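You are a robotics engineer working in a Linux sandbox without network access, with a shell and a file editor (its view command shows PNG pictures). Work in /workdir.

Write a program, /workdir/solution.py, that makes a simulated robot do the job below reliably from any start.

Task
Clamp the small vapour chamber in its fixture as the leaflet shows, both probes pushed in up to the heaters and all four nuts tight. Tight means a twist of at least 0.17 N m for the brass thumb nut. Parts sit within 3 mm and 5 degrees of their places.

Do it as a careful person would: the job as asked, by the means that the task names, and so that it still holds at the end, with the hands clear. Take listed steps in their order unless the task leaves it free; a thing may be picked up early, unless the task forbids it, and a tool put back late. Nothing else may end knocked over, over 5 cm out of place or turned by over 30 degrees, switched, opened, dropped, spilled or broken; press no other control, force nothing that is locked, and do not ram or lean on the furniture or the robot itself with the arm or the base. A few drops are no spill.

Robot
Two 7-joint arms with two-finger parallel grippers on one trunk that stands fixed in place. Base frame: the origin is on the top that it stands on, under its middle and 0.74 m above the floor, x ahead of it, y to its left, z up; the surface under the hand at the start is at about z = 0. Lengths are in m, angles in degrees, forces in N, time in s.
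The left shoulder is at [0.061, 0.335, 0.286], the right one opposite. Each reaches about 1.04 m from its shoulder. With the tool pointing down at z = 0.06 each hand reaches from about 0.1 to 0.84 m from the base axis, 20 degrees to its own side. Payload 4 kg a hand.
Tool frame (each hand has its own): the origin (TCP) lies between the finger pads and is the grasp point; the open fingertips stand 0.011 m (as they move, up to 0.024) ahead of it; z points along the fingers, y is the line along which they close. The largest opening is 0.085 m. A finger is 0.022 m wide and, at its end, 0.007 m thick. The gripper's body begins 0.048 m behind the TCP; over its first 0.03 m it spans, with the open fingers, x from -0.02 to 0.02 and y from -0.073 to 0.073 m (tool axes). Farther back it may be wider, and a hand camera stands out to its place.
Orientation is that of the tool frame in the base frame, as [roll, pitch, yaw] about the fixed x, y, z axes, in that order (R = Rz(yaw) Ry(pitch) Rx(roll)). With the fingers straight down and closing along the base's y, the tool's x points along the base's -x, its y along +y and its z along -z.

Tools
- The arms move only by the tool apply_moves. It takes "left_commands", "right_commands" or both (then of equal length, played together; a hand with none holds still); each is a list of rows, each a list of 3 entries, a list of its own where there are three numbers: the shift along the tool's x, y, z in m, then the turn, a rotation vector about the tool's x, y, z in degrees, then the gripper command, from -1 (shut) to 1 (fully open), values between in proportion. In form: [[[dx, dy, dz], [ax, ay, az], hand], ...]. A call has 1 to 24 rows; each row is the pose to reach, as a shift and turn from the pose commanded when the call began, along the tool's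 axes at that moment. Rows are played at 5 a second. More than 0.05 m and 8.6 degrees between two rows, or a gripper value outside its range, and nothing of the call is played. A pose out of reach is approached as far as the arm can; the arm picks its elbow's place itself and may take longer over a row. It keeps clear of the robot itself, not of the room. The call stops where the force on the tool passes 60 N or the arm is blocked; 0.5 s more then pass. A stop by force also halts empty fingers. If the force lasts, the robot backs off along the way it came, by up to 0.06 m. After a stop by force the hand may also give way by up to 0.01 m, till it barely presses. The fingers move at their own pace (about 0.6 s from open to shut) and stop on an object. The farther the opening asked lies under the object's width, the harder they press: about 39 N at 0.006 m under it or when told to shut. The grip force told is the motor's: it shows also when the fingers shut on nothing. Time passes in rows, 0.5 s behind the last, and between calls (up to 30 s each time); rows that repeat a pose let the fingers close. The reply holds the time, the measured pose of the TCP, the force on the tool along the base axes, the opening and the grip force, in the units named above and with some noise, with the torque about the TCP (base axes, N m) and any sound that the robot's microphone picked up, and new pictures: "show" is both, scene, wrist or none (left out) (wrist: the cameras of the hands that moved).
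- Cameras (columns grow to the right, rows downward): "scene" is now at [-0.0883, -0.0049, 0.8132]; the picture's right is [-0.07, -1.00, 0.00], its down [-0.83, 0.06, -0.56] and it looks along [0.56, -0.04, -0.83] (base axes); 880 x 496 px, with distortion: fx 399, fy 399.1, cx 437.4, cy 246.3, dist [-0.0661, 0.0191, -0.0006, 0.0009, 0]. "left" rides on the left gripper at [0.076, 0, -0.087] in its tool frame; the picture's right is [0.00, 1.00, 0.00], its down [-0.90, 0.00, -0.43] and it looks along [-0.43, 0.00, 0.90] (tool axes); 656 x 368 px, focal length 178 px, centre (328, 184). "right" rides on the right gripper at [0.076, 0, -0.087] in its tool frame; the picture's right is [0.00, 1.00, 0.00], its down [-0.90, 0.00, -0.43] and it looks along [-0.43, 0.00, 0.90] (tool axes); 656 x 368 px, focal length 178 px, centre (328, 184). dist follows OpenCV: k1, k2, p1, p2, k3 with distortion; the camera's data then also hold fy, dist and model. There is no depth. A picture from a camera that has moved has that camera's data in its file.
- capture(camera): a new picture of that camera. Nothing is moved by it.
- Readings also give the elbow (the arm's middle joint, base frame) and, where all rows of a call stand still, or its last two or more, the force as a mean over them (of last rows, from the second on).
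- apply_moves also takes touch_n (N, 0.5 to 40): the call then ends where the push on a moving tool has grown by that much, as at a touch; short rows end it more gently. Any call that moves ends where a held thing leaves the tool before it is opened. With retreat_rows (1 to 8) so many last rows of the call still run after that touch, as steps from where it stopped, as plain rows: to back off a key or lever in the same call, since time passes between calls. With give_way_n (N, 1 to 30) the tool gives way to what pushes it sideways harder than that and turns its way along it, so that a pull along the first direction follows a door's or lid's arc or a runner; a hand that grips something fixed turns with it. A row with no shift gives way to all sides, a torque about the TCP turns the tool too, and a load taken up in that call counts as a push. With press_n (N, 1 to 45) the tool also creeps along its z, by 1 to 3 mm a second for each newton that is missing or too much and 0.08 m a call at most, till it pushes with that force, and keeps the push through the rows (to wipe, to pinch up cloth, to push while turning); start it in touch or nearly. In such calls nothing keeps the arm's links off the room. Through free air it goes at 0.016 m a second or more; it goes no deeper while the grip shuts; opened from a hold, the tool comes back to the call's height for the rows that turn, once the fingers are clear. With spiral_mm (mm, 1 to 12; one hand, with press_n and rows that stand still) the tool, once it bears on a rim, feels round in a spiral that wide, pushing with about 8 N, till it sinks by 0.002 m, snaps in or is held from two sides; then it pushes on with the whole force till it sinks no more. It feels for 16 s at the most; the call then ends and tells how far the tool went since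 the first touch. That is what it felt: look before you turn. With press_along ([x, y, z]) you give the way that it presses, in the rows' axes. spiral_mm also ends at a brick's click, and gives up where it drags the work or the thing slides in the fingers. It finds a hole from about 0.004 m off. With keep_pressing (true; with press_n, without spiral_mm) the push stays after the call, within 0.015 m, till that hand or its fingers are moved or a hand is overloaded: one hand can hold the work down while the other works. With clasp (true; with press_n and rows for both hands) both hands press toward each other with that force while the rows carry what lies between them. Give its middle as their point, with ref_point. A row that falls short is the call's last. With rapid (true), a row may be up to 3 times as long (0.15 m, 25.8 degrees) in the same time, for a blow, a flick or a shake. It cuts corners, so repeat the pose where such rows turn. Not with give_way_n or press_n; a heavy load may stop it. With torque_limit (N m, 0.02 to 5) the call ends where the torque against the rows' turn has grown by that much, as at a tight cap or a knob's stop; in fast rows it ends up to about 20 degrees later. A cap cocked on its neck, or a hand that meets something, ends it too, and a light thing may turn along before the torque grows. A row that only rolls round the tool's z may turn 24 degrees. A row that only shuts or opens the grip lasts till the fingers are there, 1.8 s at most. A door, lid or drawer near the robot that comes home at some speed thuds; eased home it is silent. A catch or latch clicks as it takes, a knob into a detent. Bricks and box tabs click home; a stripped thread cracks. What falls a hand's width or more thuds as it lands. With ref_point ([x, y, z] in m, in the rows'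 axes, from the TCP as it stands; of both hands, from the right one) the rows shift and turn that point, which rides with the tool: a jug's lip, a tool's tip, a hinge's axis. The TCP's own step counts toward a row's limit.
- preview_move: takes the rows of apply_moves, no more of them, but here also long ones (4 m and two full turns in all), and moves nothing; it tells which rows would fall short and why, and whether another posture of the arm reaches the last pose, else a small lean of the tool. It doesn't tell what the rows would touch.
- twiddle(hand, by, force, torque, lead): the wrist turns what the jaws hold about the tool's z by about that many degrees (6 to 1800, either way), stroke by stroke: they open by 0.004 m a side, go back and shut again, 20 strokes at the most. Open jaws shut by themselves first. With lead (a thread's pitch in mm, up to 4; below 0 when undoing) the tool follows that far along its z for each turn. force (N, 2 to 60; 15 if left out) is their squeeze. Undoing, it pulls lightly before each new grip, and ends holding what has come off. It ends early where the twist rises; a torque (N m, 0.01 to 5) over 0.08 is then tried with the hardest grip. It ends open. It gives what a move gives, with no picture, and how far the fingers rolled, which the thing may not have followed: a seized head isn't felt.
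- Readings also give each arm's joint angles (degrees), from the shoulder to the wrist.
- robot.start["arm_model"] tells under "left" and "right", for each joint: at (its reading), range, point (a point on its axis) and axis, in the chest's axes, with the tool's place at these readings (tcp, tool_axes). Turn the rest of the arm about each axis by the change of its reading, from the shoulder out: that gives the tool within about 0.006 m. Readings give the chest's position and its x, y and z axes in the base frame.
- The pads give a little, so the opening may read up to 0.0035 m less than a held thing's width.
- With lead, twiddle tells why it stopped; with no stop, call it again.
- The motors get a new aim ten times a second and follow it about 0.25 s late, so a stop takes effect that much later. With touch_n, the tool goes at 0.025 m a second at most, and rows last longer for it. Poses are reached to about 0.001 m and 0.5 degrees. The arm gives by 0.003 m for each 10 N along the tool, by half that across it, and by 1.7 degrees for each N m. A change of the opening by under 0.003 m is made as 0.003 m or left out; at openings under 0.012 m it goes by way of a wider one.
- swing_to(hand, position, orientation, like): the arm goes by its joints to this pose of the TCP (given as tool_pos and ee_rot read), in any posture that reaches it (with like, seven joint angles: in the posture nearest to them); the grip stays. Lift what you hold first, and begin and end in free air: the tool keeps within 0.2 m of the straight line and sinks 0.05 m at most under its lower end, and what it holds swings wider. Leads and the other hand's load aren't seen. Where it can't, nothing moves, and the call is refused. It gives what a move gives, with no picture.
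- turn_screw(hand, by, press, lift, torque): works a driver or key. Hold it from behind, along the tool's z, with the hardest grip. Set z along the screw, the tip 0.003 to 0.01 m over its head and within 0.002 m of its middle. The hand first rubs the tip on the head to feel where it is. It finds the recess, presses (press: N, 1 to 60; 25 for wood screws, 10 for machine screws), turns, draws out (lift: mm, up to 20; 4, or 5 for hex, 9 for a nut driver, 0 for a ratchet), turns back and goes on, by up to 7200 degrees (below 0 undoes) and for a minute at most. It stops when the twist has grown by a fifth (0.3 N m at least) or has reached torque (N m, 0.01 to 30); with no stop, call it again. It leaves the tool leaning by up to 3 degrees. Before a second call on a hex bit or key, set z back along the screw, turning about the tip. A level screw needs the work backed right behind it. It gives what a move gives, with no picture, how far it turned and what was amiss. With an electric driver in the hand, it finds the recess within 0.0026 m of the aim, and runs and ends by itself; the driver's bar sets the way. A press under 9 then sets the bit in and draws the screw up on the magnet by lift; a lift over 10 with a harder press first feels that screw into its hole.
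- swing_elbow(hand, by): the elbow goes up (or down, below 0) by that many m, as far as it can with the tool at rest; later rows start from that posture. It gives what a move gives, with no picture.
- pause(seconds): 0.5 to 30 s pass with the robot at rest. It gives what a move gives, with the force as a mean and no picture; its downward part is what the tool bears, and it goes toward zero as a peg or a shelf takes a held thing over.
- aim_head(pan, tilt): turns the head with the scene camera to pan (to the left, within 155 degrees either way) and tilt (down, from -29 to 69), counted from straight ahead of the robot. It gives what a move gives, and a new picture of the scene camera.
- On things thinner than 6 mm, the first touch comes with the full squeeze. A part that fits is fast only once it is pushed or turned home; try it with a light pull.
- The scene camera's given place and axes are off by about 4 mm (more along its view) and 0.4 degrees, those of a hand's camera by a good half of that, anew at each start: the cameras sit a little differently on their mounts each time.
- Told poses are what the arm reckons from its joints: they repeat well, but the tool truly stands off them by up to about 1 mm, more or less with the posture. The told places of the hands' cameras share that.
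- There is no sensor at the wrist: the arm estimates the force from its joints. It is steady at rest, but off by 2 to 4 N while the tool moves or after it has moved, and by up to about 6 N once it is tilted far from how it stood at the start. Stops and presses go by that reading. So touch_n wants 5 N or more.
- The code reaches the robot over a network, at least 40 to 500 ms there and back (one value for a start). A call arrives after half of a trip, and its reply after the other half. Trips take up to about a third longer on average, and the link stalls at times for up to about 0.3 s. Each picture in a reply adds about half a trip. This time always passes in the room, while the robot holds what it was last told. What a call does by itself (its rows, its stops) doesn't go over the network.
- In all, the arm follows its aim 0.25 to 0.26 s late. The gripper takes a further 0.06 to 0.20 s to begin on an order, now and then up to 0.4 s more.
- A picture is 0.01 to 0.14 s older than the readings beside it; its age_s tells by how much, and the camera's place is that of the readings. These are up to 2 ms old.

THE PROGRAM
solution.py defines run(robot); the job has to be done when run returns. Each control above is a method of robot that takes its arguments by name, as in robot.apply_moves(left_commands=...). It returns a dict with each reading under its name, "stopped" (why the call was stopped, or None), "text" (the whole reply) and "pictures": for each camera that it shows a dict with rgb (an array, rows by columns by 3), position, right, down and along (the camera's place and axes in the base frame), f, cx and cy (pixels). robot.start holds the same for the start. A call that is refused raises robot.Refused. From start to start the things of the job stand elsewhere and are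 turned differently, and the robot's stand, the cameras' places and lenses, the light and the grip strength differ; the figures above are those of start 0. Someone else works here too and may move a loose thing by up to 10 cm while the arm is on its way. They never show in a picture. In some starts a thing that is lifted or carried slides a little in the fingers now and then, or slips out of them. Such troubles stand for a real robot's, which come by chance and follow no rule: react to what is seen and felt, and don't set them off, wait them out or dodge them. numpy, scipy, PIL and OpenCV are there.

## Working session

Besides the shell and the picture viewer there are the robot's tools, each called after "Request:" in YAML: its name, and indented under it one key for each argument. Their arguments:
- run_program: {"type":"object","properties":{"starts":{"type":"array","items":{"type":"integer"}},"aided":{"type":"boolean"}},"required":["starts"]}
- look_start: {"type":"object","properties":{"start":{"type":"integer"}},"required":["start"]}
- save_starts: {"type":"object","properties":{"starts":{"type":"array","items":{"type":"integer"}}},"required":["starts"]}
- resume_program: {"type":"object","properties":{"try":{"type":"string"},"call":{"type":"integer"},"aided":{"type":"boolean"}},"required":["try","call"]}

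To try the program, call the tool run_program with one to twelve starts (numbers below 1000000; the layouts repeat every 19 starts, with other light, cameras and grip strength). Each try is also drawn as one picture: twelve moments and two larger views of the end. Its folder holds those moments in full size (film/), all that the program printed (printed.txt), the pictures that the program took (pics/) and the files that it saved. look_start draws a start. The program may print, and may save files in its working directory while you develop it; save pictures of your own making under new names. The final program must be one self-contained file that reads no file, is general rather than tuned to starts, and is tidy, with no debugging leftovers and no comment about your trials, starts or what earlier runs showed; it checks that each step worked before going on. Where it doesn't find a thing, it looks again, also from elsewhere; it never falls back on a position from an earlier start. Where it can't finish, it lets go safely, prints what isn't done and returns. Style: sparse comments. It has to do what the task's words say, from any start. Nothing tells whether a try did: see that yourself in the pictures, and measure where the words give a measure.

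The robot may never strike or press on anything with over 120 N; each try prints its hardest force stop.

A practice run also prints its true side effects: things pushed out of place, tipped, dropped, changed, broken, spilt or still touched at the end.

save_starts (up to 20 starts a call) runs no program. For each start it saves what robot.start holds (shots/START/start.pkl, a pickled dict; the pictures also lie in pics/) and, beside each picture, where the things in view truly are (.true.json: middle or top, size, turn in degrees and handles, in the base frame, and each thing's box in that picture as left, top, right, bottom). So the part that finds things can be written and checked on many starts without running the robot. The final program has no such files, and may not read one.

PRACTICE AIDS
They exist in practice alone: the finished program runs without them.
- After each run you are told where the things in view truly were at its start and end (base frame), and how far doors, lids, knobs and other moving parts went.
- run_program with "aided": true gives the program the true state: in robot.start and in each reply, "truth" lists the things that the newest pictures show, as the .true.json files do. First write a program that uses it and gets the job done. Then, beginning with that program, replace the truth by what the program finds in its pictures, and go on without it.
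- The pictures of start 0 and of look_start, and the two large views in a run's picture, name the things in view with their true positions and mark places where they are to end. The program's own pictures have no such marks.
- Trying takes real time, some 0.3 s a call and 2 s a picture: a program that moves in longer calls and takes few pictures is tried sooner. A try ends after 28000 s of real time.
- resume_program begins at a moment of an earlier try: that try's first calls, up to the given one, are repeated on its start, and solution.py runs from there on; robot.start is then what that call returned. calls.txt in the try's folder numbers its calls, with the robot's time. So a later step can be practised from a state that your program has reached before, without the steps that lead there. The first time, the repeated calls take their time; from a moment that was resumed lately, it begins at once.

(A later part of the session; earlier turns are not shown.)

```bash
cd /workdir; cp core.py solution.py; cat src/a_geometry.py src/b_wstudy.py; cat tmp/probes.py
```

```text
"""Builds the vapour chamber test stack in the order of its leaflet.

Lengths are in mm, angles in degrees, poses are 4x4 matrices in the base frame.
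"""
import collections
import contextlib
import copy
import functools
import itertools

import cv2
import numpy as np
from numpy.linalg import inv, norm
from scipy import ndimage
from scipy.spatial import ConvexHull
from scipy.spatial.transform import Rotation

# ---------------------------------------------------------------- geometry

X, Y, Z = np.eye(3)
CORNERS = np.array(list(itertools.product((-1.0, 1.0), repeat=3)))


def frame(x=0.0, y=0.0, z=0.0, yaw=0.0, pitch=0.0, roll=0.0):
    pose = np.eye(4)
    pose[:3, :3] = Rotation.from_euler("xyz", [roll, pitch, yaw], degrees=True).as_matrix()
    pose[:3, 3] = x, y, z
    return pose


def moved(pose, shift=(0, 0, 0), turn=(0, 0, 0)):
    """The pose shifted, and turned about its own origin, along the outer axes."""
    out = pose.copy()
    out[:3, :3] = cv2.Rodrigues(np.radians(turn, dtype=float))[0] @ pose[:3, :3]
    out[:3, 3] += shift
    return out


def at_height(pose, z):
    return moved(pose, Z * (z - pose[2, 3]))


def apply(pose, points):
    return np.asarray(points, float) @ pose[:3, :3].T + pose[:3, 3]


def turn_between(a, b):
    return Rotation.from_matrix(b[:3, :3] @ a[:3, :3].T).as_rotvec(degrees=True)


def distance(a, b):
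    return norm(a[:2, 3] - b[:2, 3])


def heading(vector):
    return np.degrees(np.arctan2(vector[1], vector[0]))


def yaw_of(pose):
    return heading(pose[:3, 1]) - 90


def tilt_of(pose):
    return np.degrees(np.arccos(min(1.0, abs(pose[2, 2]))))


def wrap(angle, period=360):
    return (angle + period / 2) % period - period / 2


def box(x, y, z):
    """A box from its ranges, as the matrix that maps the cube of side 2 onto it."""
    ranges = np.array([x, y, z], float)
    out = np.diag([*np.abs(ranges[:, 1] - ranges[:, 0]) / 2, 1])
    out[:3, 3] = ranges.mean(1)
    return out


def beam(a, b, width, depth):
    """A box from point a to point b; its width lies as nearly along x as it can."""
    along = np.subtract(b, a) / 2
    third = np.cross(along, X + 1e-6 * Y)
    third /= norm(third)
    out = np.eye(4)
    out[:3, :3] = np.c_[np.cross(third, along) / norm(along) * width / 2, along, third * depth / 2]
    out[:3, 3] = a + along
    return out


def corners(boxes):
    return np.einsum("nij,kj->nki", boxes[:, :3, :3], CORNERS) + boxes[:, None, :3, 3]


def gap(first, second):
    """A lower bound on the distance between two sets of boxes, by separating axes."""
    ends = [b[:, :3, :3].transpose(0, 2, 1) for b in (first, second)]
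    offsets = first[:, None, :3, 3] - second[None, :, :3, 3]
    spans = [np.abs(e).sum(1) for e in ends]
    rough = (np.abs(offsets) - spans[0][:, None] - spans[1][None]).max(2)
    i, j = np.nonzero(rough < 30)
    if not len(i):
        return 30.0
    a, b = ends[0][i], ends[1][j]
    axes = np.concatenate([a, b, np.cross(a[:, :, None], b[:, None]).reshape(-1, 9, 3) + 1e-6], 1)
    axes /= norm(axes, axis=2, keepdims=True)
    reach = np.abs(axes @ np.concatenate([a, b], 1).transpose(0, 2, 1)).sum(2)
    return min(30.0, (np.abs(axes @ offsets[i, j][:, :, None])[..., 0] - reach).max(1).min())


def hidden(points, eye, boxes):
    """Which of the points have a box between them and the eye."""
    if not len(boxes):
        return np.zeros(len(points), bool)
    back = inv(boxes)
    start = (back[:, :3, :3] @ eye + back[:, :3, 3])[:, :, None]
    way = back[:, :3, :3] @ (points - eye).T + 1e-9
    one, two = (-1 - start) / way, (1 - start) / way
    enter, leave = np.minimum(one, two).max(1), np.maximum(one, two).min(1)
    return ((enter < leave) & (enter < 1) & (enter > 0)).any(0)


# ---------------------------------------------------------------- models

def outline(x, y, cut=0.0):
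    return np.array([(sx * (x - a), sy * (y - b))
                     for sx, sy in ((1, 1), (-1, 1), (-1, -1), (1, -1))
                     for a, b in (((0, cut), (cut, 0))[::sx * sy] if cut else ((0, 0),))])


def circle(radius, sides=24):
    angles = np.arange(sides) * 2 * np.pi / sides
    return radius * np.c_[np.cos(angles), np.sin(angles)]


def level(points, z):
    return np.c_[points, np.full(len(points), z)]


def prism(points, low, high):
    return np.r_[level(points, low), level(points, high)]


def bevelled(x, y, z, bevel):
    return np.concatenate([CORNERS * (np.array([x, y, z]) - bevel + bevel * a) for a in (X, Y, Z)])


def hull_edges(body):
    """The edges of a convex body, each with the normals of its two faces."""
    hull = ConvexHull(body)
    normals = hull.equations[:, :3]
    return [(*body[np.delete(vertices, k)], normals[face], normals[other], 0)
            for face, (vertices, others) in enumerate(zip(hull.simplices, hull.neighbors))
            for k, other in enumerate(others) if other > face and normals[face] @ normals[other] < 0.9999]


class Shape:
    """Convex bodies, further lines that show on them, and boxes for the room that they take."""

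    def __init__(self, bodies, boxes, lines=(), screens=(), step=1.3):
        self.body = np.concatenate(bodies) if bodies else np.zeros((1, 3))
        self.half = np.abs(self.body).max(0)
        self.boxes, self.screens = (np.array(b).reshape(-1, 4, 4) for b in (boxes, screens))
        segments = [edge for body in bodies for edge in hull_edges(body)]
        for points, normal in lines:
            pairs = zip(points, np.roll(points, -1, 0)) if len(points) > 2 else [np.array(points, float)]
            segments += [(a, b, normal, 0 * normal, 1) for a, b in pairs]
        rows = []
        for a, b, first, second, drawn in segments:
            count = max(1, round(norm(b - a) / step))
            rows += [np.r_[a + (b - a) * (k + 0.5) / count, (b - a) / count, first, second, drawn]
                     for k in range(count)]
        self.points, self.steps, self.first, self.second, drawn = np.split(np.array(rows), [3, 6, 9, 12], 1)
        self.drawn = drawn[:, 0] > 0

    def edges(self, eye):
        """Points on the edges that show from the eye, and the short steps along them."""
        sight = eye - self.points
        first, second = (sight * self.first).sum(1), (sight * self.second).sum(1)
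        shown = np.where(self.drawn, first > 0.25 * norm(sight, axis=1), first * second < 0)
        shown &= ~hidden(self.points, eye, self.screens)
        return self.points[shown], self.steps[shown]


def rims(radii, z):
    return [(level(circle(radius, 24 if radius > 4 else 12), z), np.sign(z) * Z) for radius in radii]


STUDS = [(-28, 62), (28, -62), (28, 62), (-28, -62)]
PINS = [(-28, 33), (-28, -33), (28, 33), (28, -33), (-11, 43), (-11, -43)]
POCKETS = [20, -20]
PLATE_TOP, PIN_TOP, SHOULDER_TOP, STUD_TOP = 12, 47.5, 45, 88
PROBE_TIP = 64
FINS = box((-40, 40), (-25, 25), (4, 28))
SIDES = [frame(yaw=a) for a in (0, 90, 180, 270)]

# Each part has its origin in the middle of its body, x along it and z up.
# A heater is a copper cube on a white base, a nut a knurled head on a hub.
SHAPES = {
    "cradle": Shape([prism(outline(40, 25), -9, 9)], [box((-40, 40), (-25, 25), (-9, 9))],
                    [(level(outline(10.25, 10.25) + (x, 0), 9), Z) for x in POCKETS]),
    "heater": Shape([bevelled(10, 10, 11.5, 1)], [box((-10, 10), (-10, 10), (-11.5, 11.5))],
                    [(level(outline(9.5, 9.5), 11), Z)]
                    + [(apply(side, [(10, -9, -8.5), (10, 9, -8.5)]), side[:3, 0]) for side in SIDES]),
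    "probe": Shape([bevelled(16, 8, 8, 1.5)], [box((-16, 16), (-8, 8), (-8, 8)), box((16, PROBE_TIP), (-2, 2), (-2, 2))],
                   [(np.array([(22, y, 0), (PROBE_TIP - 1, y, 0)]), Z) for y in (1.2, -1.2)],
                   [box((-16, 16), (-6, 6), (-6, 6))]),
    "chamber": Shape([prism(outline(40, 25, 5), -1, 1)], [box((-40, 40), (-25, 25), (-2.25, 2.25)), box((40, 54), (10, 14), (-2, 2))],
                     [(level(outline(11.5, 3.7) - (0, 16), 2.2), Z)]
                     + [(np.array([(41, y, 0), (53, y, 0)]), up) for y in (10.5, 13.5) for up in (Z, -Z)]),
    "sink": Shape([prism(outline(75, 40), -4, 4)], [box((-75, 75), (-40, 40), (-4, 4)), FINS], screens=[FINS]),
    "sleeve": Shape([prism(circle(8), -13, 13)], [box((-8, 8), (-8, 8), (-13, 13))], rims((8, 3.5), 13) + rims((8, 3.5), -13)),
    "nut": Shape([np.r_[prism(circle(12.4), -3.5, 7.3), level(circle(11.3), 8.5)], prism(circle(7), -8.5, -3.5)],
                 [box((-12.4, 12.4), (-12.4, 12.4), (-3.5, 8.5)), box((-7, 7), (-7, 7), (-8.5, -3.5))],
                 rims((11.6, 3.2), 8.5) + rims((7, 3.2), -8.5) + rims((12.2,), -3.55),
                 [frame(yaw=a) @ box((-11.3, 11.3), (-4.6, 4.6), (-3.4, 7.3)) for a in (0, 45, 90, 135)]
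                 + [frame(yaw=a) @ box((-4.8, 4.8), (-4.8, 4.8), (-8.3, 0)) for a in (0, 45)]),
}
NEEDED = {"cradle": 1, "heater": 2, "probe": 2, "chamber": 1, "sink": 1, "sleeve": 4, "nut": 4}
SYMMETRY = {"cradle": 180, "heater": 90, "probe": 360, "chamber": 360, "sink": 180, "sleeve": 0, "nut": 0}

# The rolls at which a part can rest on a level surface.
STANCES = {"cradle": (0, 90, 180), "heater": (0, 90, 180), "probe": (0,), "chamber": (0, 180), "sink": (0, 180),
           "sleeve": (0, 90), "nut": (0, 42, 90, 180)}


@functools.cache
def symmetries(kind):
    rolls = {"probe": (0, 90, 180, 270), "sleeve": (0, 180)}.get(kind, (0,))
    return np.array([frame(roll=b) @ frame(yaw=a) for a in range(0, 360, SYMMETRY[kind] or 15) for b in rolls])


def twins(kind, pose):
    """The poses in which a part looks the same. Those of a round part that lies over are counted from the level."""
    spin = heading(pose[2, :2]) if not SYMMETRY[kind] and tilt_of(pose) > 5 else 0
    return pose @ frame(yaw=spin) @ symmetries(kind)


def nearest_twin(kind, pose, other):
    return max(twins(kind, pose), key=lambda twin: (twin[:3, :3] * other[:3, :3]).sum())


def rest_height(kind, pose):
    """How high the middle of a part that is turned like this lies over what bears it."""
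    points = corners(SHAPES[kind].boxes).reshape(-1, 3) if SYMMETRY[kind] else SHAPES[kind].body
    return -(points @ pose[2, :3]).min()


def resting(kind, pose):
    return any((twins(kind, frame(roll=roll))[:, 2, :3] @ pose[2, :3]).max() > 0.999 for roll in STANCES[kind])


# The fixture has its origin on the bench amid the studs, x toward its back.
POSTS = ([(spot, 6.5, PLATE_TOP, SHOULDER_TOP) for spot in STUDS] + [(spot, 2.6, SHOULDER_TOP, STUD_TOP) for spot in STUDS]
         + [(spot, 2.5, PLATE_TOP, PIN_TOP) for spot in PINS])


def post_boxes(scale):
    return [box((x - scale * r, x + scale * r), (y - scale * r, y + scale * r), z) for (x, y), r, *z in POSTS]


PLATE = Shape([prism(outline(73.65, 88.65) - (23, 0), PLATE_TOP - 0.01, PLATE_TOP)]
              + [prism(circle(r, 16) + spot, low, high) for spot, r, low, high in POSTS],
              [box((-98, 52), (-90, 90), (0, PLATE_TOP)), box((-35, -11), (-114, 114), (0, 5))] + post_boxes(1),
              screens=post_boxes(0.65), step=2.5)

# The chamber's rest is bolted down to the left of the fixture.
REST_TOP = 14
REST = frame(10, 200) @ np.array([box((-12, 12), (-57, 57), (0, 2)), box((-15, 15), (-35, 35), (0, 3))]
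                                 + [box((-15, 15), (s * 26, s * 31), (0, REST_TOP)) for s in (1, -1)]
                                 + [box((-4, 4), (s * 42, s * 50), (0, 4.5)) for s in (1, -1)])

# The bench ends this far to either side of the fixture, and other things may stand next to it.
BENCH_EDGE = 600
BESIDE = np.array([box((-600, 900), (s * BENCH_EDGE, s * 1200), (0, 210)) for s in (1, -1)])

# The leaflet has its origin in the middle of its foot, x toward its back.
SHEET = np.array([(0, -210, 3), (0, 210, 3), (188, 210, 263), (188, -210, 263)], float)
LEAFLET = Shape([np.r_[SHEET, SHEET + (1, 0, -1)]],
                [frame(yaw=90) @ beam((0, -5, 0), (0, -193, 260), 420, 12), box((110, 600), (-210, 210), (0, 140)),
                 box((185, 600), (-240, 240), (0, 190))], step=8)


# ---------------------------------------------------------------- parts that have fallen

# What known things look like; a shiny one may show any colour.
LOOKS = ("mat", "shiny", "red", "yellow", "pale", "black")


def widened(mask, size=5):
    return cv2.dilate(mask.astype(np.uint8), np.ones((size, size), np.uint8)) > 0


def relative(channel, where):
    """A channel of a picture over its mean in the nearby pixels of a region."""
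    where = where.astype(np.float32)
    return channel * cv2.blur(where, (61, 61)) / (cv2.blur(channel * where, (61, 61)) + 1e-6)


def blot(kind, view, boxes, looks):
    """A map of a view: above 0 where it shows what may be an unknown part of this kind, below 0 where it does not."""
    colours, labels = view.colours, view.cover(boxes, [LOOKS.index(look) for look in looks])
    near = {look: widened(labels == n) for n, look in enumerate(LOOKS)}
    known = np.any([near[look] & colours[look] for look in LOOKS[2:]], 0) | (labels > 0) & (colours["black"] | colours["red"])
    own = colours[COLOUR[kind]] & ~(known & colours["red"] & (kind != "cradle"))
    own = cv2.morphologyEx(own.astype(np.uint8), cv2.MORPH_OPEN, np.ones((2, 2), np.uint8))
    own = cv2.morphologyEx(own, cv2.MORPH_CLOSE, np.ones((5, 5), np.uint8))
    if kind != "sink":
        cv2.drawContours(own, cv2.findContours(own * ~known, cv2.RETR_EXTERNAL, cv2.CHAIN_APPROX_SIMPLE)[0], -1, 1, -1)
    doubtful = near["shiny"] | near.get(COLOUR[kind], False) | widened(view.cover(view.screens))
    picture = np.select([colours["mat"] & (own == 0), doubtful, own > 0, known], [-1.5, 0, 1, -1], 0.7 if kind in (*SHINY, "sleeve") else 0.2)
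    if kind == "sleeve":
        # Its side takes on the green of the mat, on the grey plate only its brightness tells, and wide sheens are not it.
        plate = colours["pale"] & near["pale"] & ~near["shiny"]
        picture[widened(~widened(picture < 1, 29), 45) & (picture == 1)] = 0
        picture[colours["mat"] & near["mat"] & (relative(view.depth, colours["mat"]) < 0.65)] = 0.5
        picture[widened(~widened(~plate | (relative(view.value, plate) < 1.15), 3), 3)] = 1
    return picture


def block(centre, reach, count):
    """A lattice of points in space."""
    ticks = [np.linspace(c - r, c + r, n) for c, r, n in zip(centre, np.broadcast_to(reach, 3), np.broadcast_to(count, 3))]
    return np.stack(np.meshgrid(*ticks, indexing="ij"), -1)


def votes(points, views, blots):
    """What the blot of each view says of points in space, and whether it sees them."""
    flat, shape = points.reshape(-1, 3), (len(views), *points.shape[:-1])
    seen = np.array([view.sees(flat) for view in views]).reshape(shape)
    return np.array([b[view.at(flat)] for view, b in zip(views, blots)]).reshape(shape) * seen, seen


def likely_spots(kind, spot, views, blots, ground):
    """The places near a spot on which the blots of the views meet, the likeliest first."""
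    half = SHAPES[kind].half
    points = block((spot[0], spot[1], 54), (180, 180, 52), (91, 91, 27))
    said, seen = votes(points, views, blots)
    mass = np.clip(said.sum(0) / np.maximum(seen.sum(0), 2) - 0.4, 0, 0.5)
    mass *= points[..., 2] < ground(points[:, :, :1]) + 1.5 * norm(half)
    mass = ndimage.gaussian_filter(mass, half.mean() / 7, mode="constant") / (1 + (norm((points - spot)[..., :2], axis=-1) / 150) ** 2)
    while mass.max() > 0.015:
        centre = points.reshape(-1, 3)[mass.argmax()]
        mass[norm(points - centre, axis=-1) < norm(half) + 8] = 0
        yield centre


@functools.cache
def facets(kind):
    """Points on the faces of a part, and for each the outward area that it stands for."""
    ticks = (-0.88, -0.33, 0.33, 0.88)
    if SYMMETRY[kind]:
        unit = [(np.roll((s, a, b), k), np.roll(s * X, k) / 4) for k in range(3) for s in (1, -1) for a in ticks for b in ticks]
    else:
        unit = [((*r * out, s), s * Z / 8) for out in circle(1, 12) for r in (0.5, 0.9) for s in (1, -1)]
        unit += [((*out, z), np.r_[out, 0] / 4) for out in circle(1, 12) for z in ticks]
    points, areas = np.array(unit).transpose(1, 0, 2)
    boxes = SHAPES[kind].boxes[:1 + (kind in ("sink", "nut"))]
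    return (np.concatenate([apply(b, points) for b in boxes]),
            np.concatenate([areas * np.linalg.det(b) / np.diag(b)[:3] for b in boxes]))


def distinct(kind, poses):
    """The poses that are not turned much like an earlier one."""
    kept = []
    for pose in poses:
        if all(norm(turn_between(nearest_twin(kind, pose, other), other)) > 12 for other in kept):
            kept.append(pose)
            yield pose


def lookalikes(part):
    """The poses in which a part has about the same outline."""
    turns = [moved(np.eye(4), turn=turn) for turn in Rotation.create_group("O").as_rotvec(degrees=True)]
    half = part.shape.half
    return distinct(part.kind, [part.pose @ turn for turn in turns if np.allclose(np.abs(apply(turn, half)), half, atol=2)])


def outline_poses(kind, centre, views, blots):
    """Poses near a point in which a part's outline best fills its blots: some for each of its stances, and some at any tilt."""
    half, count = SHAPES[kind].half, 45
    reach = 1.3 * norm(half) + 12
    grid = block(centre, reach, count)
    fields = [ndimage.gaussian_filter(said - 2.0 * (grid[..., 2] < -4), 0.5) for said in votes(grid, views, blots)[0]]
    points, areas = facets(kind)

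    def worth(turns, spots):
        turns, total = turns.as_matrix(), 0
        cells = (np.einsum("nij,kj->ink", turns, points) + (spots - centre + reach).T[..., None]) * (count - 1) / (2 * reach)
        for view, field in zip(views, fields):
            facing = np.einsum("nij,ni->nj", turns, view.eye - spots) @ areas.T - (points * areas).sum(1)
            front = facing > 0
            facing[front] *= ndimage.map_coordinates(field, cells[:, front], order=1, cval=-1.5)
            total += (facing * front).sum(1) / norm(view.eye - spots, axis=1)
        return total

    rng = np.random.default_rng(0)
    groups = [(Rotation.from_euler("xz", [(roll, a) for a in range(0, 360, 6)], degrees=True), Z, 5) for roll in STANCES[kind]]
    for turns, axes, wanted in groups + [(Rotation.random(400, rng), 1, 20)]:
        spots = centre + rng.normal(0, 2, (len(turns), 3))
        best = worth(turns, spots)
        for n, spread in enumerate(np.geomspace(1, 0.05, 110)):
            if n == 45:
                keep = np.argsort(-best)[:120]
                turns, spots, best = turns[keep], spots[keep], best[keep]
            new_turns = Rotation.from_rotvec(rng.normal(0, 0.25 * spread, spots.shape) * axes) * turns
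            new_spots = spots + rng.normal(0, 0.15 * half.max() * spread, spots.shape)
            scores = worth(new_turns, new_spots)
            better = scores > best
            turns[better], spots[better], best[better] = new_turns[better], new_spots[better], scores[better]
        poses = (moved(frame(*spots[n]), turn=turns[n].as_rotvec(degrees=True)) for n in np.argsort(-best))
        yield from itertools.islice(distinct(kind, poses), wanted)


def rating(kind, pose, views, blots):
    """How well several views agree with a part in about that pose that fills its blots."""
    total, (points, areas) = 0.0, facets(kind)
    for view, b in zip(views, blots):
        near = fit(SHAPES[kind], pose, [view], (0.5, 0.5, 0, 0, 0, 0), 1.5)
        inner = apply(near, 0.9 * points)
        weights = np.maximum(((apply(inv(near), view.eye) - points) * areas).sum(1), 0) * view.sees(inner) + 1e-9
        beyond = np.average(b[view.at(inner)] < 0, weights=weights)
        apart = (b[surroundings(kind, near, view)] < 0.3).mean() ** (1 + (kind == "sink"))
        edged = min(1.0, 2 * support(SHAPES[kind], near, view)) if kind == "sleeve" else 1.0
        total += likeness(kind, near, view) * (1 - beyond) * apart * edged
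    return total / max(1.8, sum(np.sqrt(shown(kind, pose, view)) for view in views))


def examined(kind, pose, views, blots, things):
    """A part fitted to the views from that pose, and rated. One that lies flat on one of the things is the likelier."""
    pose, square = nearest_twin(kind, pose, np.eye(4)), resting(kind, pose)
    for reach in np.arange(3, SHAPES[kind].half.max() / 6 + 3, 4)[::-1]:
        pose = fit(SHAPES[kind], pose, views, (4, 4, 4, 12 * (not square), 12 * (not square), 12), reach)
    score, inside = rating(kind, pose, views, blots), np.abs(inv(things) @ pose[:, 3])[:, :3] < 1
    heights = pose[2, 3] - rest_height(kind, pose) - corners(things[inside[:, :2].all(1)])[..., 2].max(1)
    lift = min(heights, key=abs, default=np.inf)
    if square and abs(lift) < 3.5:
        pose = moved(pose, -lift * Z)
    else:
        score *= 0.85 if gap(pose @ SHAPES[kind].boxes, things) < 4 and heights.max(initial=-9) > -4 else 0.5
    buried = gap(pose[None] @ np.diag([0.1, 0.1, 0.1, 1]), things) < -4
    return Part(kind, pose, score * (not buried), studied=True)


def study(kind, spot, views, blots, seats, things, ground):
    """Finds a part near a spot, however it lies, from several views.

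    seats are poses that it may have slid into, things what it may lie on; ground tells how high those reach.
    """
    seated = [fit(SHAPES[kind], pose, views, (0.7, 0.7, 1, 1, 1, 1), 2) for pose in seats]
    parts = [Part(kind, pose, rating(kind, pose, views, blots), studied=True) for pose in seated]
    parts = [part for part in parts if part.score > 0.4]
    for centre in itertools.islice(likely_spots(kind, spot, views, blots, ground), 4):
        parts += [examined(kind, pose, views, blots, things) for pose in outline_poses(kind, centre, views, blots)]
        best = max(parts, key=lambda part: part.score)
        parts += [examined(kind, pose, views, blots, things) for pose in lookalikes(best)]
        if best.score > 0.4:
            break
    return max(parts, key=lambda part: part.score * (0.8 if kind == "sink" and part.pose[2, 2] < 0 else 1), default=None)
import sys; sys.path.insert(0,"/workdir"); sys.path.insert(0,"/workdir/tmp")
from st import *
from multiprocessing import Pool
def one(run):
    L=[e for e in logs(run) if e['file']]; out=[]
    groups=[[e for e in g][:3] for k,g in itertools.groupby(L,lambda e:'audit' in e['tag'] and 'locate' not in e['tag']) if k]+[[e] for e in L if e['tag'].startswith('do/') and e['plan']['kind']=='probe']
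    for es in groups:
        b=bench_of(es[-1]); vs=[view(e) for e in es]
        for s in [s for s in STEPS if s.kind=='probe' and (s in b.done if len(es)>1 else s.name==es[0]['plan']['step'])]:
            seat=b.seat(s); shape=SHAPES['probe']; T=[apply(inv(seat),np.array(t['centre'])*1e3)-(24,0,0) for e in es for t in e['truth'] or [] if 'probe' in t['name']]
            T=min(T,key=norm,default=np.full(3,np.nan))
            later=b.fitted(x for x in b.done if STEPS.index(x)>STEPS.index(s)); ws=[v.behind(later) for v in vs]; ws=[v for v in ws if v.sees(upper_face('probe',seat)).mean()>.6]
            if not ws: continue
            poses=[fit(shape,moved(seat,o*b.way(s)),ws,(1.5,1.5,1.5*(len(ws)>1),0,0,1.5),2) for o in ((0,3,6,9) if len(ws)>1 else (0,))]; pose=max(poses,key=lambda p:sum(support(shape,p,v) for v in ws))
            strip=apply(seat,lattice(1,.25,3*X,2.5*Y)+(53,0,10.5))
            out.append((f'{run}:{es[-1]["n"]} {s.name}',len(es),b.sits(s,vs),round(float((pose-seat)[:3,3]@b.way(s)),1),T.round(),[round(float((v.has('red',strip)|v.has('copper',strip)).mean()),2) for v in ws if v.sees(strip).all()]))
    return out
if __name__=='__main__':
    with Pool(2) as p: R=sum(p.map(one,sys.argv[1:]),[])
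    for n in (1,3):
        o=[r[3] for r in R if (r[1]>1)==(n>1) and norm(r[4])<2]; print(n,len(o),np.percentile(o,[0,5,50,95,100]),'strip seen',sum(bool(r[5]) for r in R if (r[1]>1)==(n>1)))
    for r in R:
        if (not r[2])!=(norm(r[4])>2.3) or max(r[5],default=1)<.95: print(*r)
```

```bash
cd /workdir; cat src/b_vision.py
```

```text
# ---------------------------------------------------------------- pictures

NO_BOXES = np.zeros((0, 4, 4))
OPPONENT = np.array([[0.25, 0.35, 0.2], [1.1, -1.1, 0.0], [0.35, 0.35, -0.7]], np.float32)
FLAT = (20, 20, 0, 0, 0, 20)


def sample(image, uv, how=cv2.INTER_LINEAR):
    """The image at points given as (rows, columns, 2)."""
    return cv2.remap(image, np.ascontiguousarray(uv, np.float32), None, how, borderMode=cv2.BORDER_REPLICATE)


class View:
    """A picture, balanced on the green mat and sorted by colour, with the pose of its camera."""

    def __init__(self, picture, screens=NO_BOXES):
        self.focal = np.array([picture["f"], picture.get("fy", picture["f"])])
        self.centre = np.array([picture["cx"], picture["cy"]]) - 0.5
        self.pose = frame(*np.multiply(picture["position"], 1000))
        self.pose[:3, :3] = Rotation.from_matrix(np.c_[picture["right"], picture["down"], picture["along"]]).as_matrix()
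        self.screens = screens
        rgb = np.asarray(picture["rgb"], np.float32)
        if picture.get("dist") is not None:
            lens = np.array([[self.focal[0], 0, self.centre[0]], [0, self.focal[1], self.centre[1]], [0, 0, 1]])
            rgb = cv2.undistort(rgb, lens, np.asarray(picture["dist"], float))
        self.size = np.array(rgb.shape[1::-1])
        self.sort_colours(cv2.GaussianBlur(rgb, (0, 0), 0.6))

    def sort_colours(self, rgb):
        red, blue = (np.log((rgb[..., k] + 6) / (rgb[..., 1] + 6)) for k in (0, 2))
        green = (red < -0.12) & (red + blue < -0.25) & (blue < 0.15) & (blue > -0.6) & (rgb[..., 1] > 35)
        if green.mean() > 0.02:
            cast = np.exp([-0.31 - np.median(red[green]), 0, -0.16 - np.median(blue[green])])
            gains = cast * 120 / np.median(rgb[..., 1][green])
        else:
            gains = np.ones(3)
        glare = rgb[..., 1] > 235
        rgb = rgb * gains.astype(np.float32)
        self.image = rgb @ OPPONENT.T
        hue, depth, value = cv2.split(cv2.cvtColor(cv2.GaussianBlur(rgb, (0, 0), 0.6), cv2.COLOR_RGB2HSV))
        hue = wrap(hue - 90) + 90
        warm = (depth > 0.17) & (depth * value > 14)
        mat = (hue > 95) & (hue < 190) & (depth > 0.085) & (depth * value > 7) & (value > 22) & ~glare
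        self.depth, self.value = depth, value
        self.colours = {
            "mat": mat,
            "red": warm & (hue < 19),
            "copper": warm & (hue > 14) & (hue < 37),
            "yellow": warm & (hue > 35) & (hue < 68),
            "pale": (depth < 0.17) & (value > 60) & ~mat | glare,
            "glare": glare,
            "gleam": glare | (value > 190) & (hue < 68) & (depth > 0.08),
            "black": (value < 45) & ~mat & ~warm | (value < 150) & (depth < 0.3) & (hue > 200),
        }

    @property
    def eye(self):
        return self.pose[:3, 3]

    def behind(self, *boxes):
        """This view with more things that hide what lies behind them."""
        view = copy.copy(self)
        view.screens = np.concatenate([self.screens, *boxes])
        return view

    def project(self, points):
        local = (points - self.eye) @ self.pose[:3, :3]
        return local[..., :2] / np.maximum(local[..., 2:], 1) * self.focal + self.centre

    def ground(self, uv, z):
        """Where the rays of these pixels meet the level z."""
        uv = np.atleast_2d(uv)
        rays = np.c_[(uv - self.centre) / self.focal, np.ones(len(uv))] @ self.pose[:3, :3].T
        return self.eye + rays * (z - self.eye[2]) / np.minimum(rays[:, 2:], -1e-3)

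    def sees(self, points, margin=3, screened=True):
        uv = self.project(points)
        within = ((uv > margin) & (uv < self.size - 1 - margin)).all(1)
        return within & ~hidden(points, self.eye, self.screens) if screened else within

    def at(self, points):
        """The rows and columns at which points show."""
        uv = np.clip(np.round(self.project(points)), 0, self.size - 1).astype(int)
        return uv[..., 1], uv[..., 0]

    def has(self, colour, points):
        return self.colours[colour][self.at(points)]

    def cover(self, boxes, labels=1):
        """A map of what the boxes take up in the picture, with the label of the topmost."""
        picture = np.zeros(self.size[::-1], np.uint8)
        for points, label in sorted(zip(corners(boxes), np.broadcast_to(labels, len(boxes))), key=lambda b: b[0][:, 2].max()):
            if ((points - self.eye) @ self.pose[:3, 2]).min() > 10:
                cv2.fillConvexPoly(picture, cv2.convexHull(np.round(self.project(points)).astype(np.int32)), int(label))
        return picture

    def pixel(self, point):
        """The size of a pixel at that point."""
        return max(1.0, (point - self.eye) @ self.pose[:3, 2]) / self.focal[0]

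    def edges(self, shape, pose):
        """The visible edge points of a shape, with their pixels, normals and lengths in the picture."""
        points, steps = shape.edges(apply(inv(pose), self.eye))
        points, steps = apply(pose, points), steps @ pose[:3, :3].T
        seen = self.sees(points)
        points, steps = points[seen], steps[seen]
        uv = self.project(points)
        along = self.project(points + steps) - uv
        length = norm(along, axis=1) + 1e-9
        return points, uv, along[:, ::-1] * (1, -1) / length[:, None], length

    def contrast(self, uv, normals, half=0.75, how=cv2.INTER_LINEAR):
        return norm(sample(self.image, uv + half * normals, how) - sample(self.image, uv - half * normals, how), axis=-1)

    def nearest_edges(self, uv, normals, reach):
        """How far along each normal the likeliest edge lies, and how much it counts."""
        offsets = np.arange(-reach - 1, reach + 1.01, 0.25)
        strength = self.contrast(uv[:, None] + normals[:, None] * offsets[:, None], normals[:, None], 0.5, cv2.INTER_CUBIC)
        before, middle, after = strength[:, :-2], strength[:, 1:-1], strength[:, 2:]
        merit = middle * np.exp(-0.5 * (offsets[1:-1] / (0.7 * reach)) ** 2) * (middle >= before) * (middle >= after)
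        rows, best = np.arange(len(uv)), merit.argmax(1)
        a, b, c = before[rows, best], middle[rows, best], after[rows, best]
        shift = offsets[1:-1][best] + 0.125 * (a - c) / np.minimum(a - 2 * b + c, -1e-6)
        return shift, np.clip((b - 4) / 12, 0, 1) * (merit[rows, best] > 0)


def edge_equations(shape, pose, view, reach):
    """Linear equations for the shift and turn of a shape, with their errors and weights."""
    points, uv, normals, length = view.edges(shape, pose)
    if len(points) < 4:
        return np.zeros((0, 6)), np.zeros(0), np.zeros(0)
    error, weight = view.nearest_edges(uv, normals, reach)
    slope = np.stack([((view.project(points + 0.1 * a) - uv) * normals).sum(1) * 10 for a in (X, Y, Z)], 1)
    return np.c_[slope, np.radians(np.cross(points - pose[:3, 3], slope))], error, weight * np.minimum(length, 1.5)


def fit(shape, pose, views, freedom=FLAT, reach=3.0, axes=np.eye(3)):
    """Moves a shape till its edges lie on those in the views.

    freedom tells how far off its shift and turn along the axes may be.
    """
    basis = np.kron(np.eye(2), axes) * freedom
    total = np.zeros(6)
    for width in (reach, max(1.5, 0.6 * reach), max(1.2, 0.35 * reach), 1.2, 1.0):
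        rows, error, weight = (np.concatenate(a) for a in zip(*(edge_equations(shape, pose, v, width) for v in views)))
        rows = rows @ basis
        step = np.zeros(6)
        for _ in range(4):
            trust = 1.5 * weight / (1 + ((error - rows @ step) / (0.35 * width)) ** 2)
            step = np.linalg.solve(rows.T * trust @ rows + np.eye(6), rows.T * trust @ error - total)
        total += step
        pose = moved(pose, *np.split(basis @ step, 2))
    return pose


def support(shape, pose, view):
    """The share of a shape's visible edges that the picture bears out."""
    points, uv, normals, length = view.edges(shape, pose)
    if length.sum() < 10:
        return 0.0
    error, weight = view.nearest_edges(uv, normals, 1.5)
    return float(np.average(weight * np.exp(-0.5 * (error / 0.6) ** 2), weights=length))


def best_match(shape, poses, shifts, view, half=1.0):
    """Of the poses, each tried at all the shifts, the one that lies best on the picture's edges."""
    best = (0.0, poses[0])
    for pose in poses:
        points, _, normals, length = view.edges(shape, pose)
        if len(points) < 4:
            continue
        some = slice(None, None, 1 + len(points) // 120)
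        strength = view.contrast(view.project(points[some] + shifts[:, None]), normals[some], half)
        scores = strength / (strength + 40) @ length[some] / length[some].sum()
        if scores.max() > best[0]:
            best = (scores.max(), moved(pose, shifts[scores.argmax()]))
    return best[1]


def lattice(reach, step, first=X, second=Y):
    ticks = np.arange(-round(reach / step), round(reach / step) + 1) * step
    return np.array([a * first + b * second for a in ticks for b in ticks])


# ---------------------------------------------------------------- finding things

COLOUR = {"cradle": "red", "heater": "copper", "chamber": "copper", "probe": "yellow", "nut": "yellow",
          "sleeve": "pale", "sink": "black"}
SHINY = ("heater", "chamber", "nut")
AREAS = {"cradle": (1500, 8000), "heater": (120, 1500), "chamber": (1200, 7000), "probe": (200, 1600),
         "nut": (130, 1600), "sleeve": (60, 1100), "sink": (4000, 26000)}
CLOSE = 1.3


class Part:
    """A part as last seen: how sure that was, the size of a pixel on it, and whether it was studied from all sides."""

    def __init__(self, kind, pose, score=1.0, pixel=1.0, studied=False):
        self.kind, self.pose, self.score, self.pixel, self.studied = kind, pose, score, pixel, studied
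        self.shape = SHAPES[kind]

    @property
    def merit(self):
        return self.score - 0.15 * self.pixel + 0.3 * self.studied

    @property
    def sure(self):
        return self.studied or self.score > 0.55

    @property
    def on_mat(self):
        return resting(self.kind, self.pose) and self.spot[2] - rest_height(self.kind, self.pose) < 3.5

    @property
    def upright(self):
        return nearest_twin(self.kind, self.pose, np.eye(4))[2, 2] > 0.999

    @property
    def boxes(self):
        return self.pose @ self.shape.boxes

    @property
    def spot(self):
        return self.pose[:3, 3]

    def gone(self, view):
        """Whether a view shows bare mat in its place."""
        points = np.r_[upper_face(self.kind, self.pose), self.spot + level(circle(3 * view.pixel(self.spot), 8), 0)]
        seen = view.sees(points)
        return view.pixel(self.spot) < 2.6 and seen.mean() > 0.7 and view.has("mat", points[seen]).mean() > 0.85

    def overlaps(self, other):
        doubt = 4 * max(self.pixel, other.pixel)
        if self.kind == other.kind:
            return distance(self.pose, other.pose) < self.shape.half[:2].min() + doubt
        if self.studied or other.studied:
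            return gap(self.boxes[:1], other.boxes[:1]) < -3
        return any((np.abs(apply(inv(a.pose), b.spot))[:2] < a.shape.half[:2] + doubt).all()
                   for a, b in ((self, other), (other, self)))


@functools.cache
def skin(kind):
    """Points on the faces of a part's body, and their normals."""
    if SYMMETRY[kind]:
        faces = [(lattice(0.7, 0.35, *np.delete(np.eye(3), k, 0)) + s * np.eye(3)[k], s * np.eye(3)[k]) for k in range(3) for s in (1, -1)]
    else:
        faces = [(level(circle(0.76, 16), s), s * Z) for s in (1, -1)]
        faces += [(0.95 * out + np.outer(np.linspace(-0.75, 0.75, 5), Z), out) for out in level(circle(1), 0)]
    return (np.concatenate([apply(SHAPES[kind].boxes[0], points) for points, _ in faces]),
            np.concatenate([np.tile(normal, (len(points), 1)) for points, normal in faces]))


def upper_face(kind, pose):
    """The points on a part that look up. Its other sides may mirror the mat."""
    points, normals = skin(kind)
    up = normals @ pose[2, :3]
    return apply(pose, points[up > 0.85 * up.max()])


def surroundings(kind, pose, view):
    """Pixels just outside the outline of a part."""
    points = np.concatenate([SHAPES[kind].body, *corners(SHAPES[kind].screens)])
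    hull = cv2.convexHull(view.project(apply(pose, points)).astype(np.float32))[:, 0]
    rim = np.concatenate([np.linspace(a, b, 2 + int(norm(b - a) / 2))[1:] for a, b in zip(hull, np.roll(hull, 1, 0))])
    outward = rim - rim.mean(0)
    uv = np.clip(np.round(rim + 3.5 * outward / (norm(outward, axis=1, keepdims=True) + 1e-9)), 0, view.size - 1).astype(int)
    return uv[:, 1], uv[:, 0]


def coloured(kind, pose, view):
    """How well the colour on top of a part agrees with the view, where it shows."""
    points = upper_face(kind, pose)
    seen, own = view.sees(points), view.has(COLOUR[kind], points) | (kind in SHINY) & view.has("gleam", points)
    if kind == "heater" and pose[2, 2] < -0.7:
        own = view.has("pale", points)
    return min(1.0, (own & seen).sum() / (0.75 * max(seen.sum(), 0.5 * len(seen))))


def base_mark(pose, view):
    """Whether a white strip shows along the top of a heater just where it lies on its side and has its base."""
    up = np.abs(pose[2, :3]).argmax()
    strips = {}
    for out, sense in itertools.product(np.delete(np.arange(3), up), (1, -1)):
        a, b, c = np.eye(3)[[up, out, 3 - up - out]]
        line = 1.5 * Z + 9.7 * np.sign(pose[2, up]) * a + np.outer(np.arange(-7, 8, 2), c)
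        white = np.max([view.has("pale", apply(pose, line + sense * far * b)) for far in (11.2, 12)], 0)
        strips[out, sense] = white.mean()
    base = strips.pop((2, -1), 1)
    return (0.4 + 0.6 * base) * (1 - 0.5 * max(strips.values()) ** 2)


def hollow(middle, radius, view):
    """How much darker a spot on a level face is than a ring around it, from 0 to 1."""
    light = sample(view.value, view.project(middle + level(np.r_[[(0, 0)], circle(radius, 8)], 0))[None])[0]
    return np.clip((1 - light[0] / (np.median(light[1:]) + 1)) / 0.25, 0, 1)


def marks(kind, pose, view):
    """Tells like parts and stances apart by their bores, pockets, base, label and tube."""
    if kind == "chamber":
        label = min(1.0, 2 * view.has("pale", apply(pose, lattice(1, 0.5, 9 * X, 2.5 * Y) + (0, -16, 2))).mean())
        tube = apply(pose, [(x, 12, 0) for x in range(44, 54, 2)])
        return 0.4 + 0.4 * (label if pose[2, 2] > 0 else 0.3) + 0.2 * (1 - view.has("mat", tube).mean())
    mark = base_mark(pose, view) if kind == "heater" and pose[2, 2] > -0.7 else 1.0
    if kind == "sink" or tilt_of(pose) > 30:
        return mark
    top = SHAPES[kind].half[2] * Z
    if kind == "cradle":
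        hole = np.mean([hollow(apply(pose, x * X) + top, 17, view) for x in POCKETS])
        return 0.7 + 0.3 * hole if pose[2, 2] > 0 else 1 - 0.5 * hole
    hole = hollow(pose[:3, 3] + top, 5.5, view)
    return mark * (1 - 0.5 * hole if SYMMETRY[kind] else 0.6 + 0.4 * hole)


def shown(kind, pose, view):
    return view.sees(apply(pose, SHAPES[kind].body), 0).mean()


def likeness(kind, pose, view):
    """How well edges and colours in the view agree with such a part in that pose, from 0 to 1."""
    return np.sqrt(support(SHAPES[kind], pose, view) * shown(kind, pose, view)) * coloured(kind, pose, view) * marks(kind, pose, view)


def stances(kind, yaws):
    """The ways in which a part may be found, in groups of like poses."""
    turns = np.arange(0, 180, 12.0)
    if not SYMMETRY[kind]:
        return [[frame()], [frame(yaw=a, roll=90) for a in turns]]
    if kind == "heater":
        return [[frame(yaw=a / 2) for a in turns]]
    return [[frame(yaw=a + end) for a in yaws] for end in ((0, 180) if SYMMETRY[kind] == 360 else (0,))]


def steady(kind, pose):
    """The freedom of a part that keeps its height and its tilt."""
    return 20, 20, 0, 0, 0, 20 * (SYMMETRY[kind] > 0 or tilt_of(pose) > 30)


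def reading(kind, pose, view):
    """A part in that pose, rated by the view. One that stands square and apart on the mat is the likelier."""
    around, pixel = surroundings(kind, pose, view), view.pixel(pose[:3, 3])
    apart = (1 - 0.8 * view.colours[COLOUR[kind]][around].mean()) * min(1.0, 0.5 + view.colours["mat"][around].mean())
    odd = tilt_of(pose) > 1 or pose[2, 3] > SHAPES[kind].half[2] + 4
    return Part(kind, pose, likeness(kind, pose, view) * apart * (1 if not odd else 0.85 if pixel < CLOSE else 0.5), pixel)


def seen_again(part, view):
    """A known part as a closer view shows it. One that was studied keeps the way it lies."""
    freedom = steady(part.kind, part.pose) if part.on_mat else (1, 1, 0, 0, 0, 1)
    again = reading(part.kind, fit(part.shape, part.pose, [view], freedom), view)
    again.studied = part.studied and again.score > 0.4 * part.score
    return again


def recognise(kind, spot, yaw, view):
    """The best reading of a patch at that spot as a part of this kind."""
    shape, pixel = SHAPES[kind], view.pixel(spot)
    size = shape.half.max()
    shifts = lattice(max(4.0, 2 * pixel, 0.2 * size), max(0.9 * pixel, 0.035 * size))
    parts = []
    for group in stances(kind, yaw + np.arange(-12, 13, 4.0)):
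        poses = [moved(p, (spot[0], spot[1], rest_height(kind, p))) for p in group]
        parts.append(reading(kind, fit(shape, best_match(shape, poses, shifts, view), [view], steady(kind, poses[0]), 2), view))
    best = max(parts, key=lambda p: p.score)
    if kind == "chamber" and 0.1 < best.score < 0.85 and pixel < 2:
        best = max(parts + list(propped(best, view)), key=lambda p: p.score)
    return best


def propped(part, view):
    """Readings of a flat part that lies partly or wholly on something."""
    for roll, pitch in ((0, 0), (20, 0), (-20, 0), (0, 11), (0, -11), (15, 8), (15, -8), (-15, 8), (-15, -8)):
        pose = part.pose @ frame(pitch=pitch, roll=roll)
        height = rest_height(part.kind, pose) if roll or pitch else REST_TOP
        pose[:3, 3] = view.ground(view.project(part.spot), height)[0]
        pose = best_match(part.shape, [pose @ frame(yaw=a) for a in (-8, -4, 0, 4, 8)], lattice(4, part.pixel), view)
        pose = fit(part.shape, pose, [view], (5, 5, 5, 8, 8, 5), 3)
        lowest = pose[2, 3] - rest_height(part.kind, pose)
        if abs(lowest) < 3.5 and tilt_of(pose) > 4 or abs(lowest - REST_TOP) < 5 and tilt_of(pose) < 5:
            for end in (0, 180):
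                yield reading(part.kind, fit(part.shape, pose @ frame(yaw=end), [view], (2, 2, 3, 3, 3, 2), 1.5), view)


def patches(view, colour, known):
    """The outlines of the patches of a colour outside the known things, and of the holes in them."""
    mask = view.colours[colour].astype(np.uint8)
    if colour in ("pale", "black"):
        mask = cv2.morphologyEx(mask, cv2.MORPH_OPEN, np.ones((2, 2) if colour == "pale" else (3, 3), np.uint8))
    if colour != "pale":
        mask = cv2.morphologyEx(mask, cv2.MORPH_CLOSE, np.ones((3, 3), np.uint8))
    outlines = cv2.findContours(mask * ~known, cv2.RETR_LIST, cv2.CHAIN_APPROX_NONE)[0]
    holes = cv2.findContours(view.colours[colour].astype(np.uint8), cv2.RETR_LIST, cv2.CHAIN_APPROX_NONE)[0]
    return [[c[:, 0].astype(float) for c in found if len(c) >= 4 and sense * cv2.contourArea(c, True) > 0]
            for found, sense in ((outlines, -1), (holes, 1))]


def proposals(view, kind, known):
    """Spots, each with a yaw, where a part of this kind may be."""
    half, apart, found = SHAPES[kind].half[2], max(4.0, 0.2 * SHAPES[kind].half.max()), []
    for colour in [COLOUR[kind]] + ["glare"] * (kind in SHINY):
        outlines, holes = patches(view, colour, known)
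        tries = [(c, share * half, AREAS[kind]) for c in outlines for share in (1.1, 2)]
        tries += [(c, 2 * half, (6, 90)) for c in holes if not SYMMETRY[kind]]
        for contour, height, (least, most) in tries:
            rim = view.ground(contour, height)[:, :2].astype(np.float32)
            middle, sides, angle = cv2.minAreaRect(rim)
            spot = np.r_[middle, half]
            if least < cv2.contourArea(cv2.convexHull(rim)) < most and all(norm(spot - s) > apart for s, _ in found):
                found.append((spot, angle + 90 * (sides[0] < sides[1])))
    return found


def sifted(parts):
    """The parts that have no better rival in their place."""
    kept = []
    for part in sorted(parts, key=lambda p: -p.score - 0.3 * p.studied):
        if part.score > 0.12 and not any(part.overlaps(other) for other in kept):
            kept.append(part)
    return kept


def find_fixture(view):
    """The fixture's two poses, since its front is hard to tell, and how sure they are: a grey oblong on green."""
    step = 4
    xs, ys = np.arange(-100, 1100, step), np.arange(-750, 750, step)
    points = np.stack([*np.meshgrid(xs, ys, indexing="ij"), np.full((len(xs), len(ys)), PLATE_TOP)], -1)
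    seen = view.sees(points.reshape(-1, 3)).reshape(points.shape[:2])
    grey, mat = ((view.has(c, points) & seen).astype(np.float32) for c in ("pale", "mat"))
    cells = np.stack(np.meshgrid(*[np.arange(-38, 39) * step] * 2, indexing="ij"), -1)
    best = (0.0, frame())
    for yaw in range(0, 180, 4):
        outside = (np.abs(cells @ frame(yaw=yaw)[:2, :2]) - (75, 90)).max(2)
        face, border = ((outside < -2) & (outside > -22)).astype(np.float32), ((outside > 5) & (outside < 20)).astype(np.float32)
        scores = cv2.filter2D(grey, -1, face / face.sum()) * cv2.filter2D(mat, -1, border / border.sum())
        i, j = np.unravel_index(scores.argmax(), scores.shape)
        if scores[i, j] > best[0]:
            best = (scores[i, j], frame(xs[i], ys[j], 0, yaw))
    return [fit(PLATE, best[1] @ frame(yaw=end) @ frame(23), [view], reach=4) for end in (0, 180)], float(best[0])


def find_leaflet(view, fixture):
    """The pose of the leaflet behind the fixture, and how sure it is: a pale sheet on green."""
    up, across = (SHEET[3] - SHEET[0]) / norm(SHEET[3] - SHEET[0]), np.linspace(-190, 190, 12)

    def border(margin):
        foot = [SHEET[0] * Z + y * Y - margin * up for y in across]
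        return np.array(foot + [SHEET[0] * Z + s * (210 + margin) * Y + t * up for s in (1, -1) for t in range(20, 200, 25)])

    inner, outer = np.r_[border(-4), border(-12)], np.r_[border(6), border(16)]
    shifts = (lattice(150, 6) + 190 * X) @ fixture[:3, :3].T
    best = (0.0, fixture @ frame(120))
    for yaw in range(-24, 25, 2):
        pose = fixture @ frame(yaw=yaw)
        scores = (view.has("pale", apply(pose, inner) + shifts[:, None]).mean(1)
                  * view.has("mat", apply(pose, outer) + shifts[:, None]).mean(1))
        if scores.max() > best[0]:
            best = (scores.max(), moved(pose, shifts[scores.argmax()]))
    return fit(LEAFLET, best[1], [view], reach=2), float(best[0])
```

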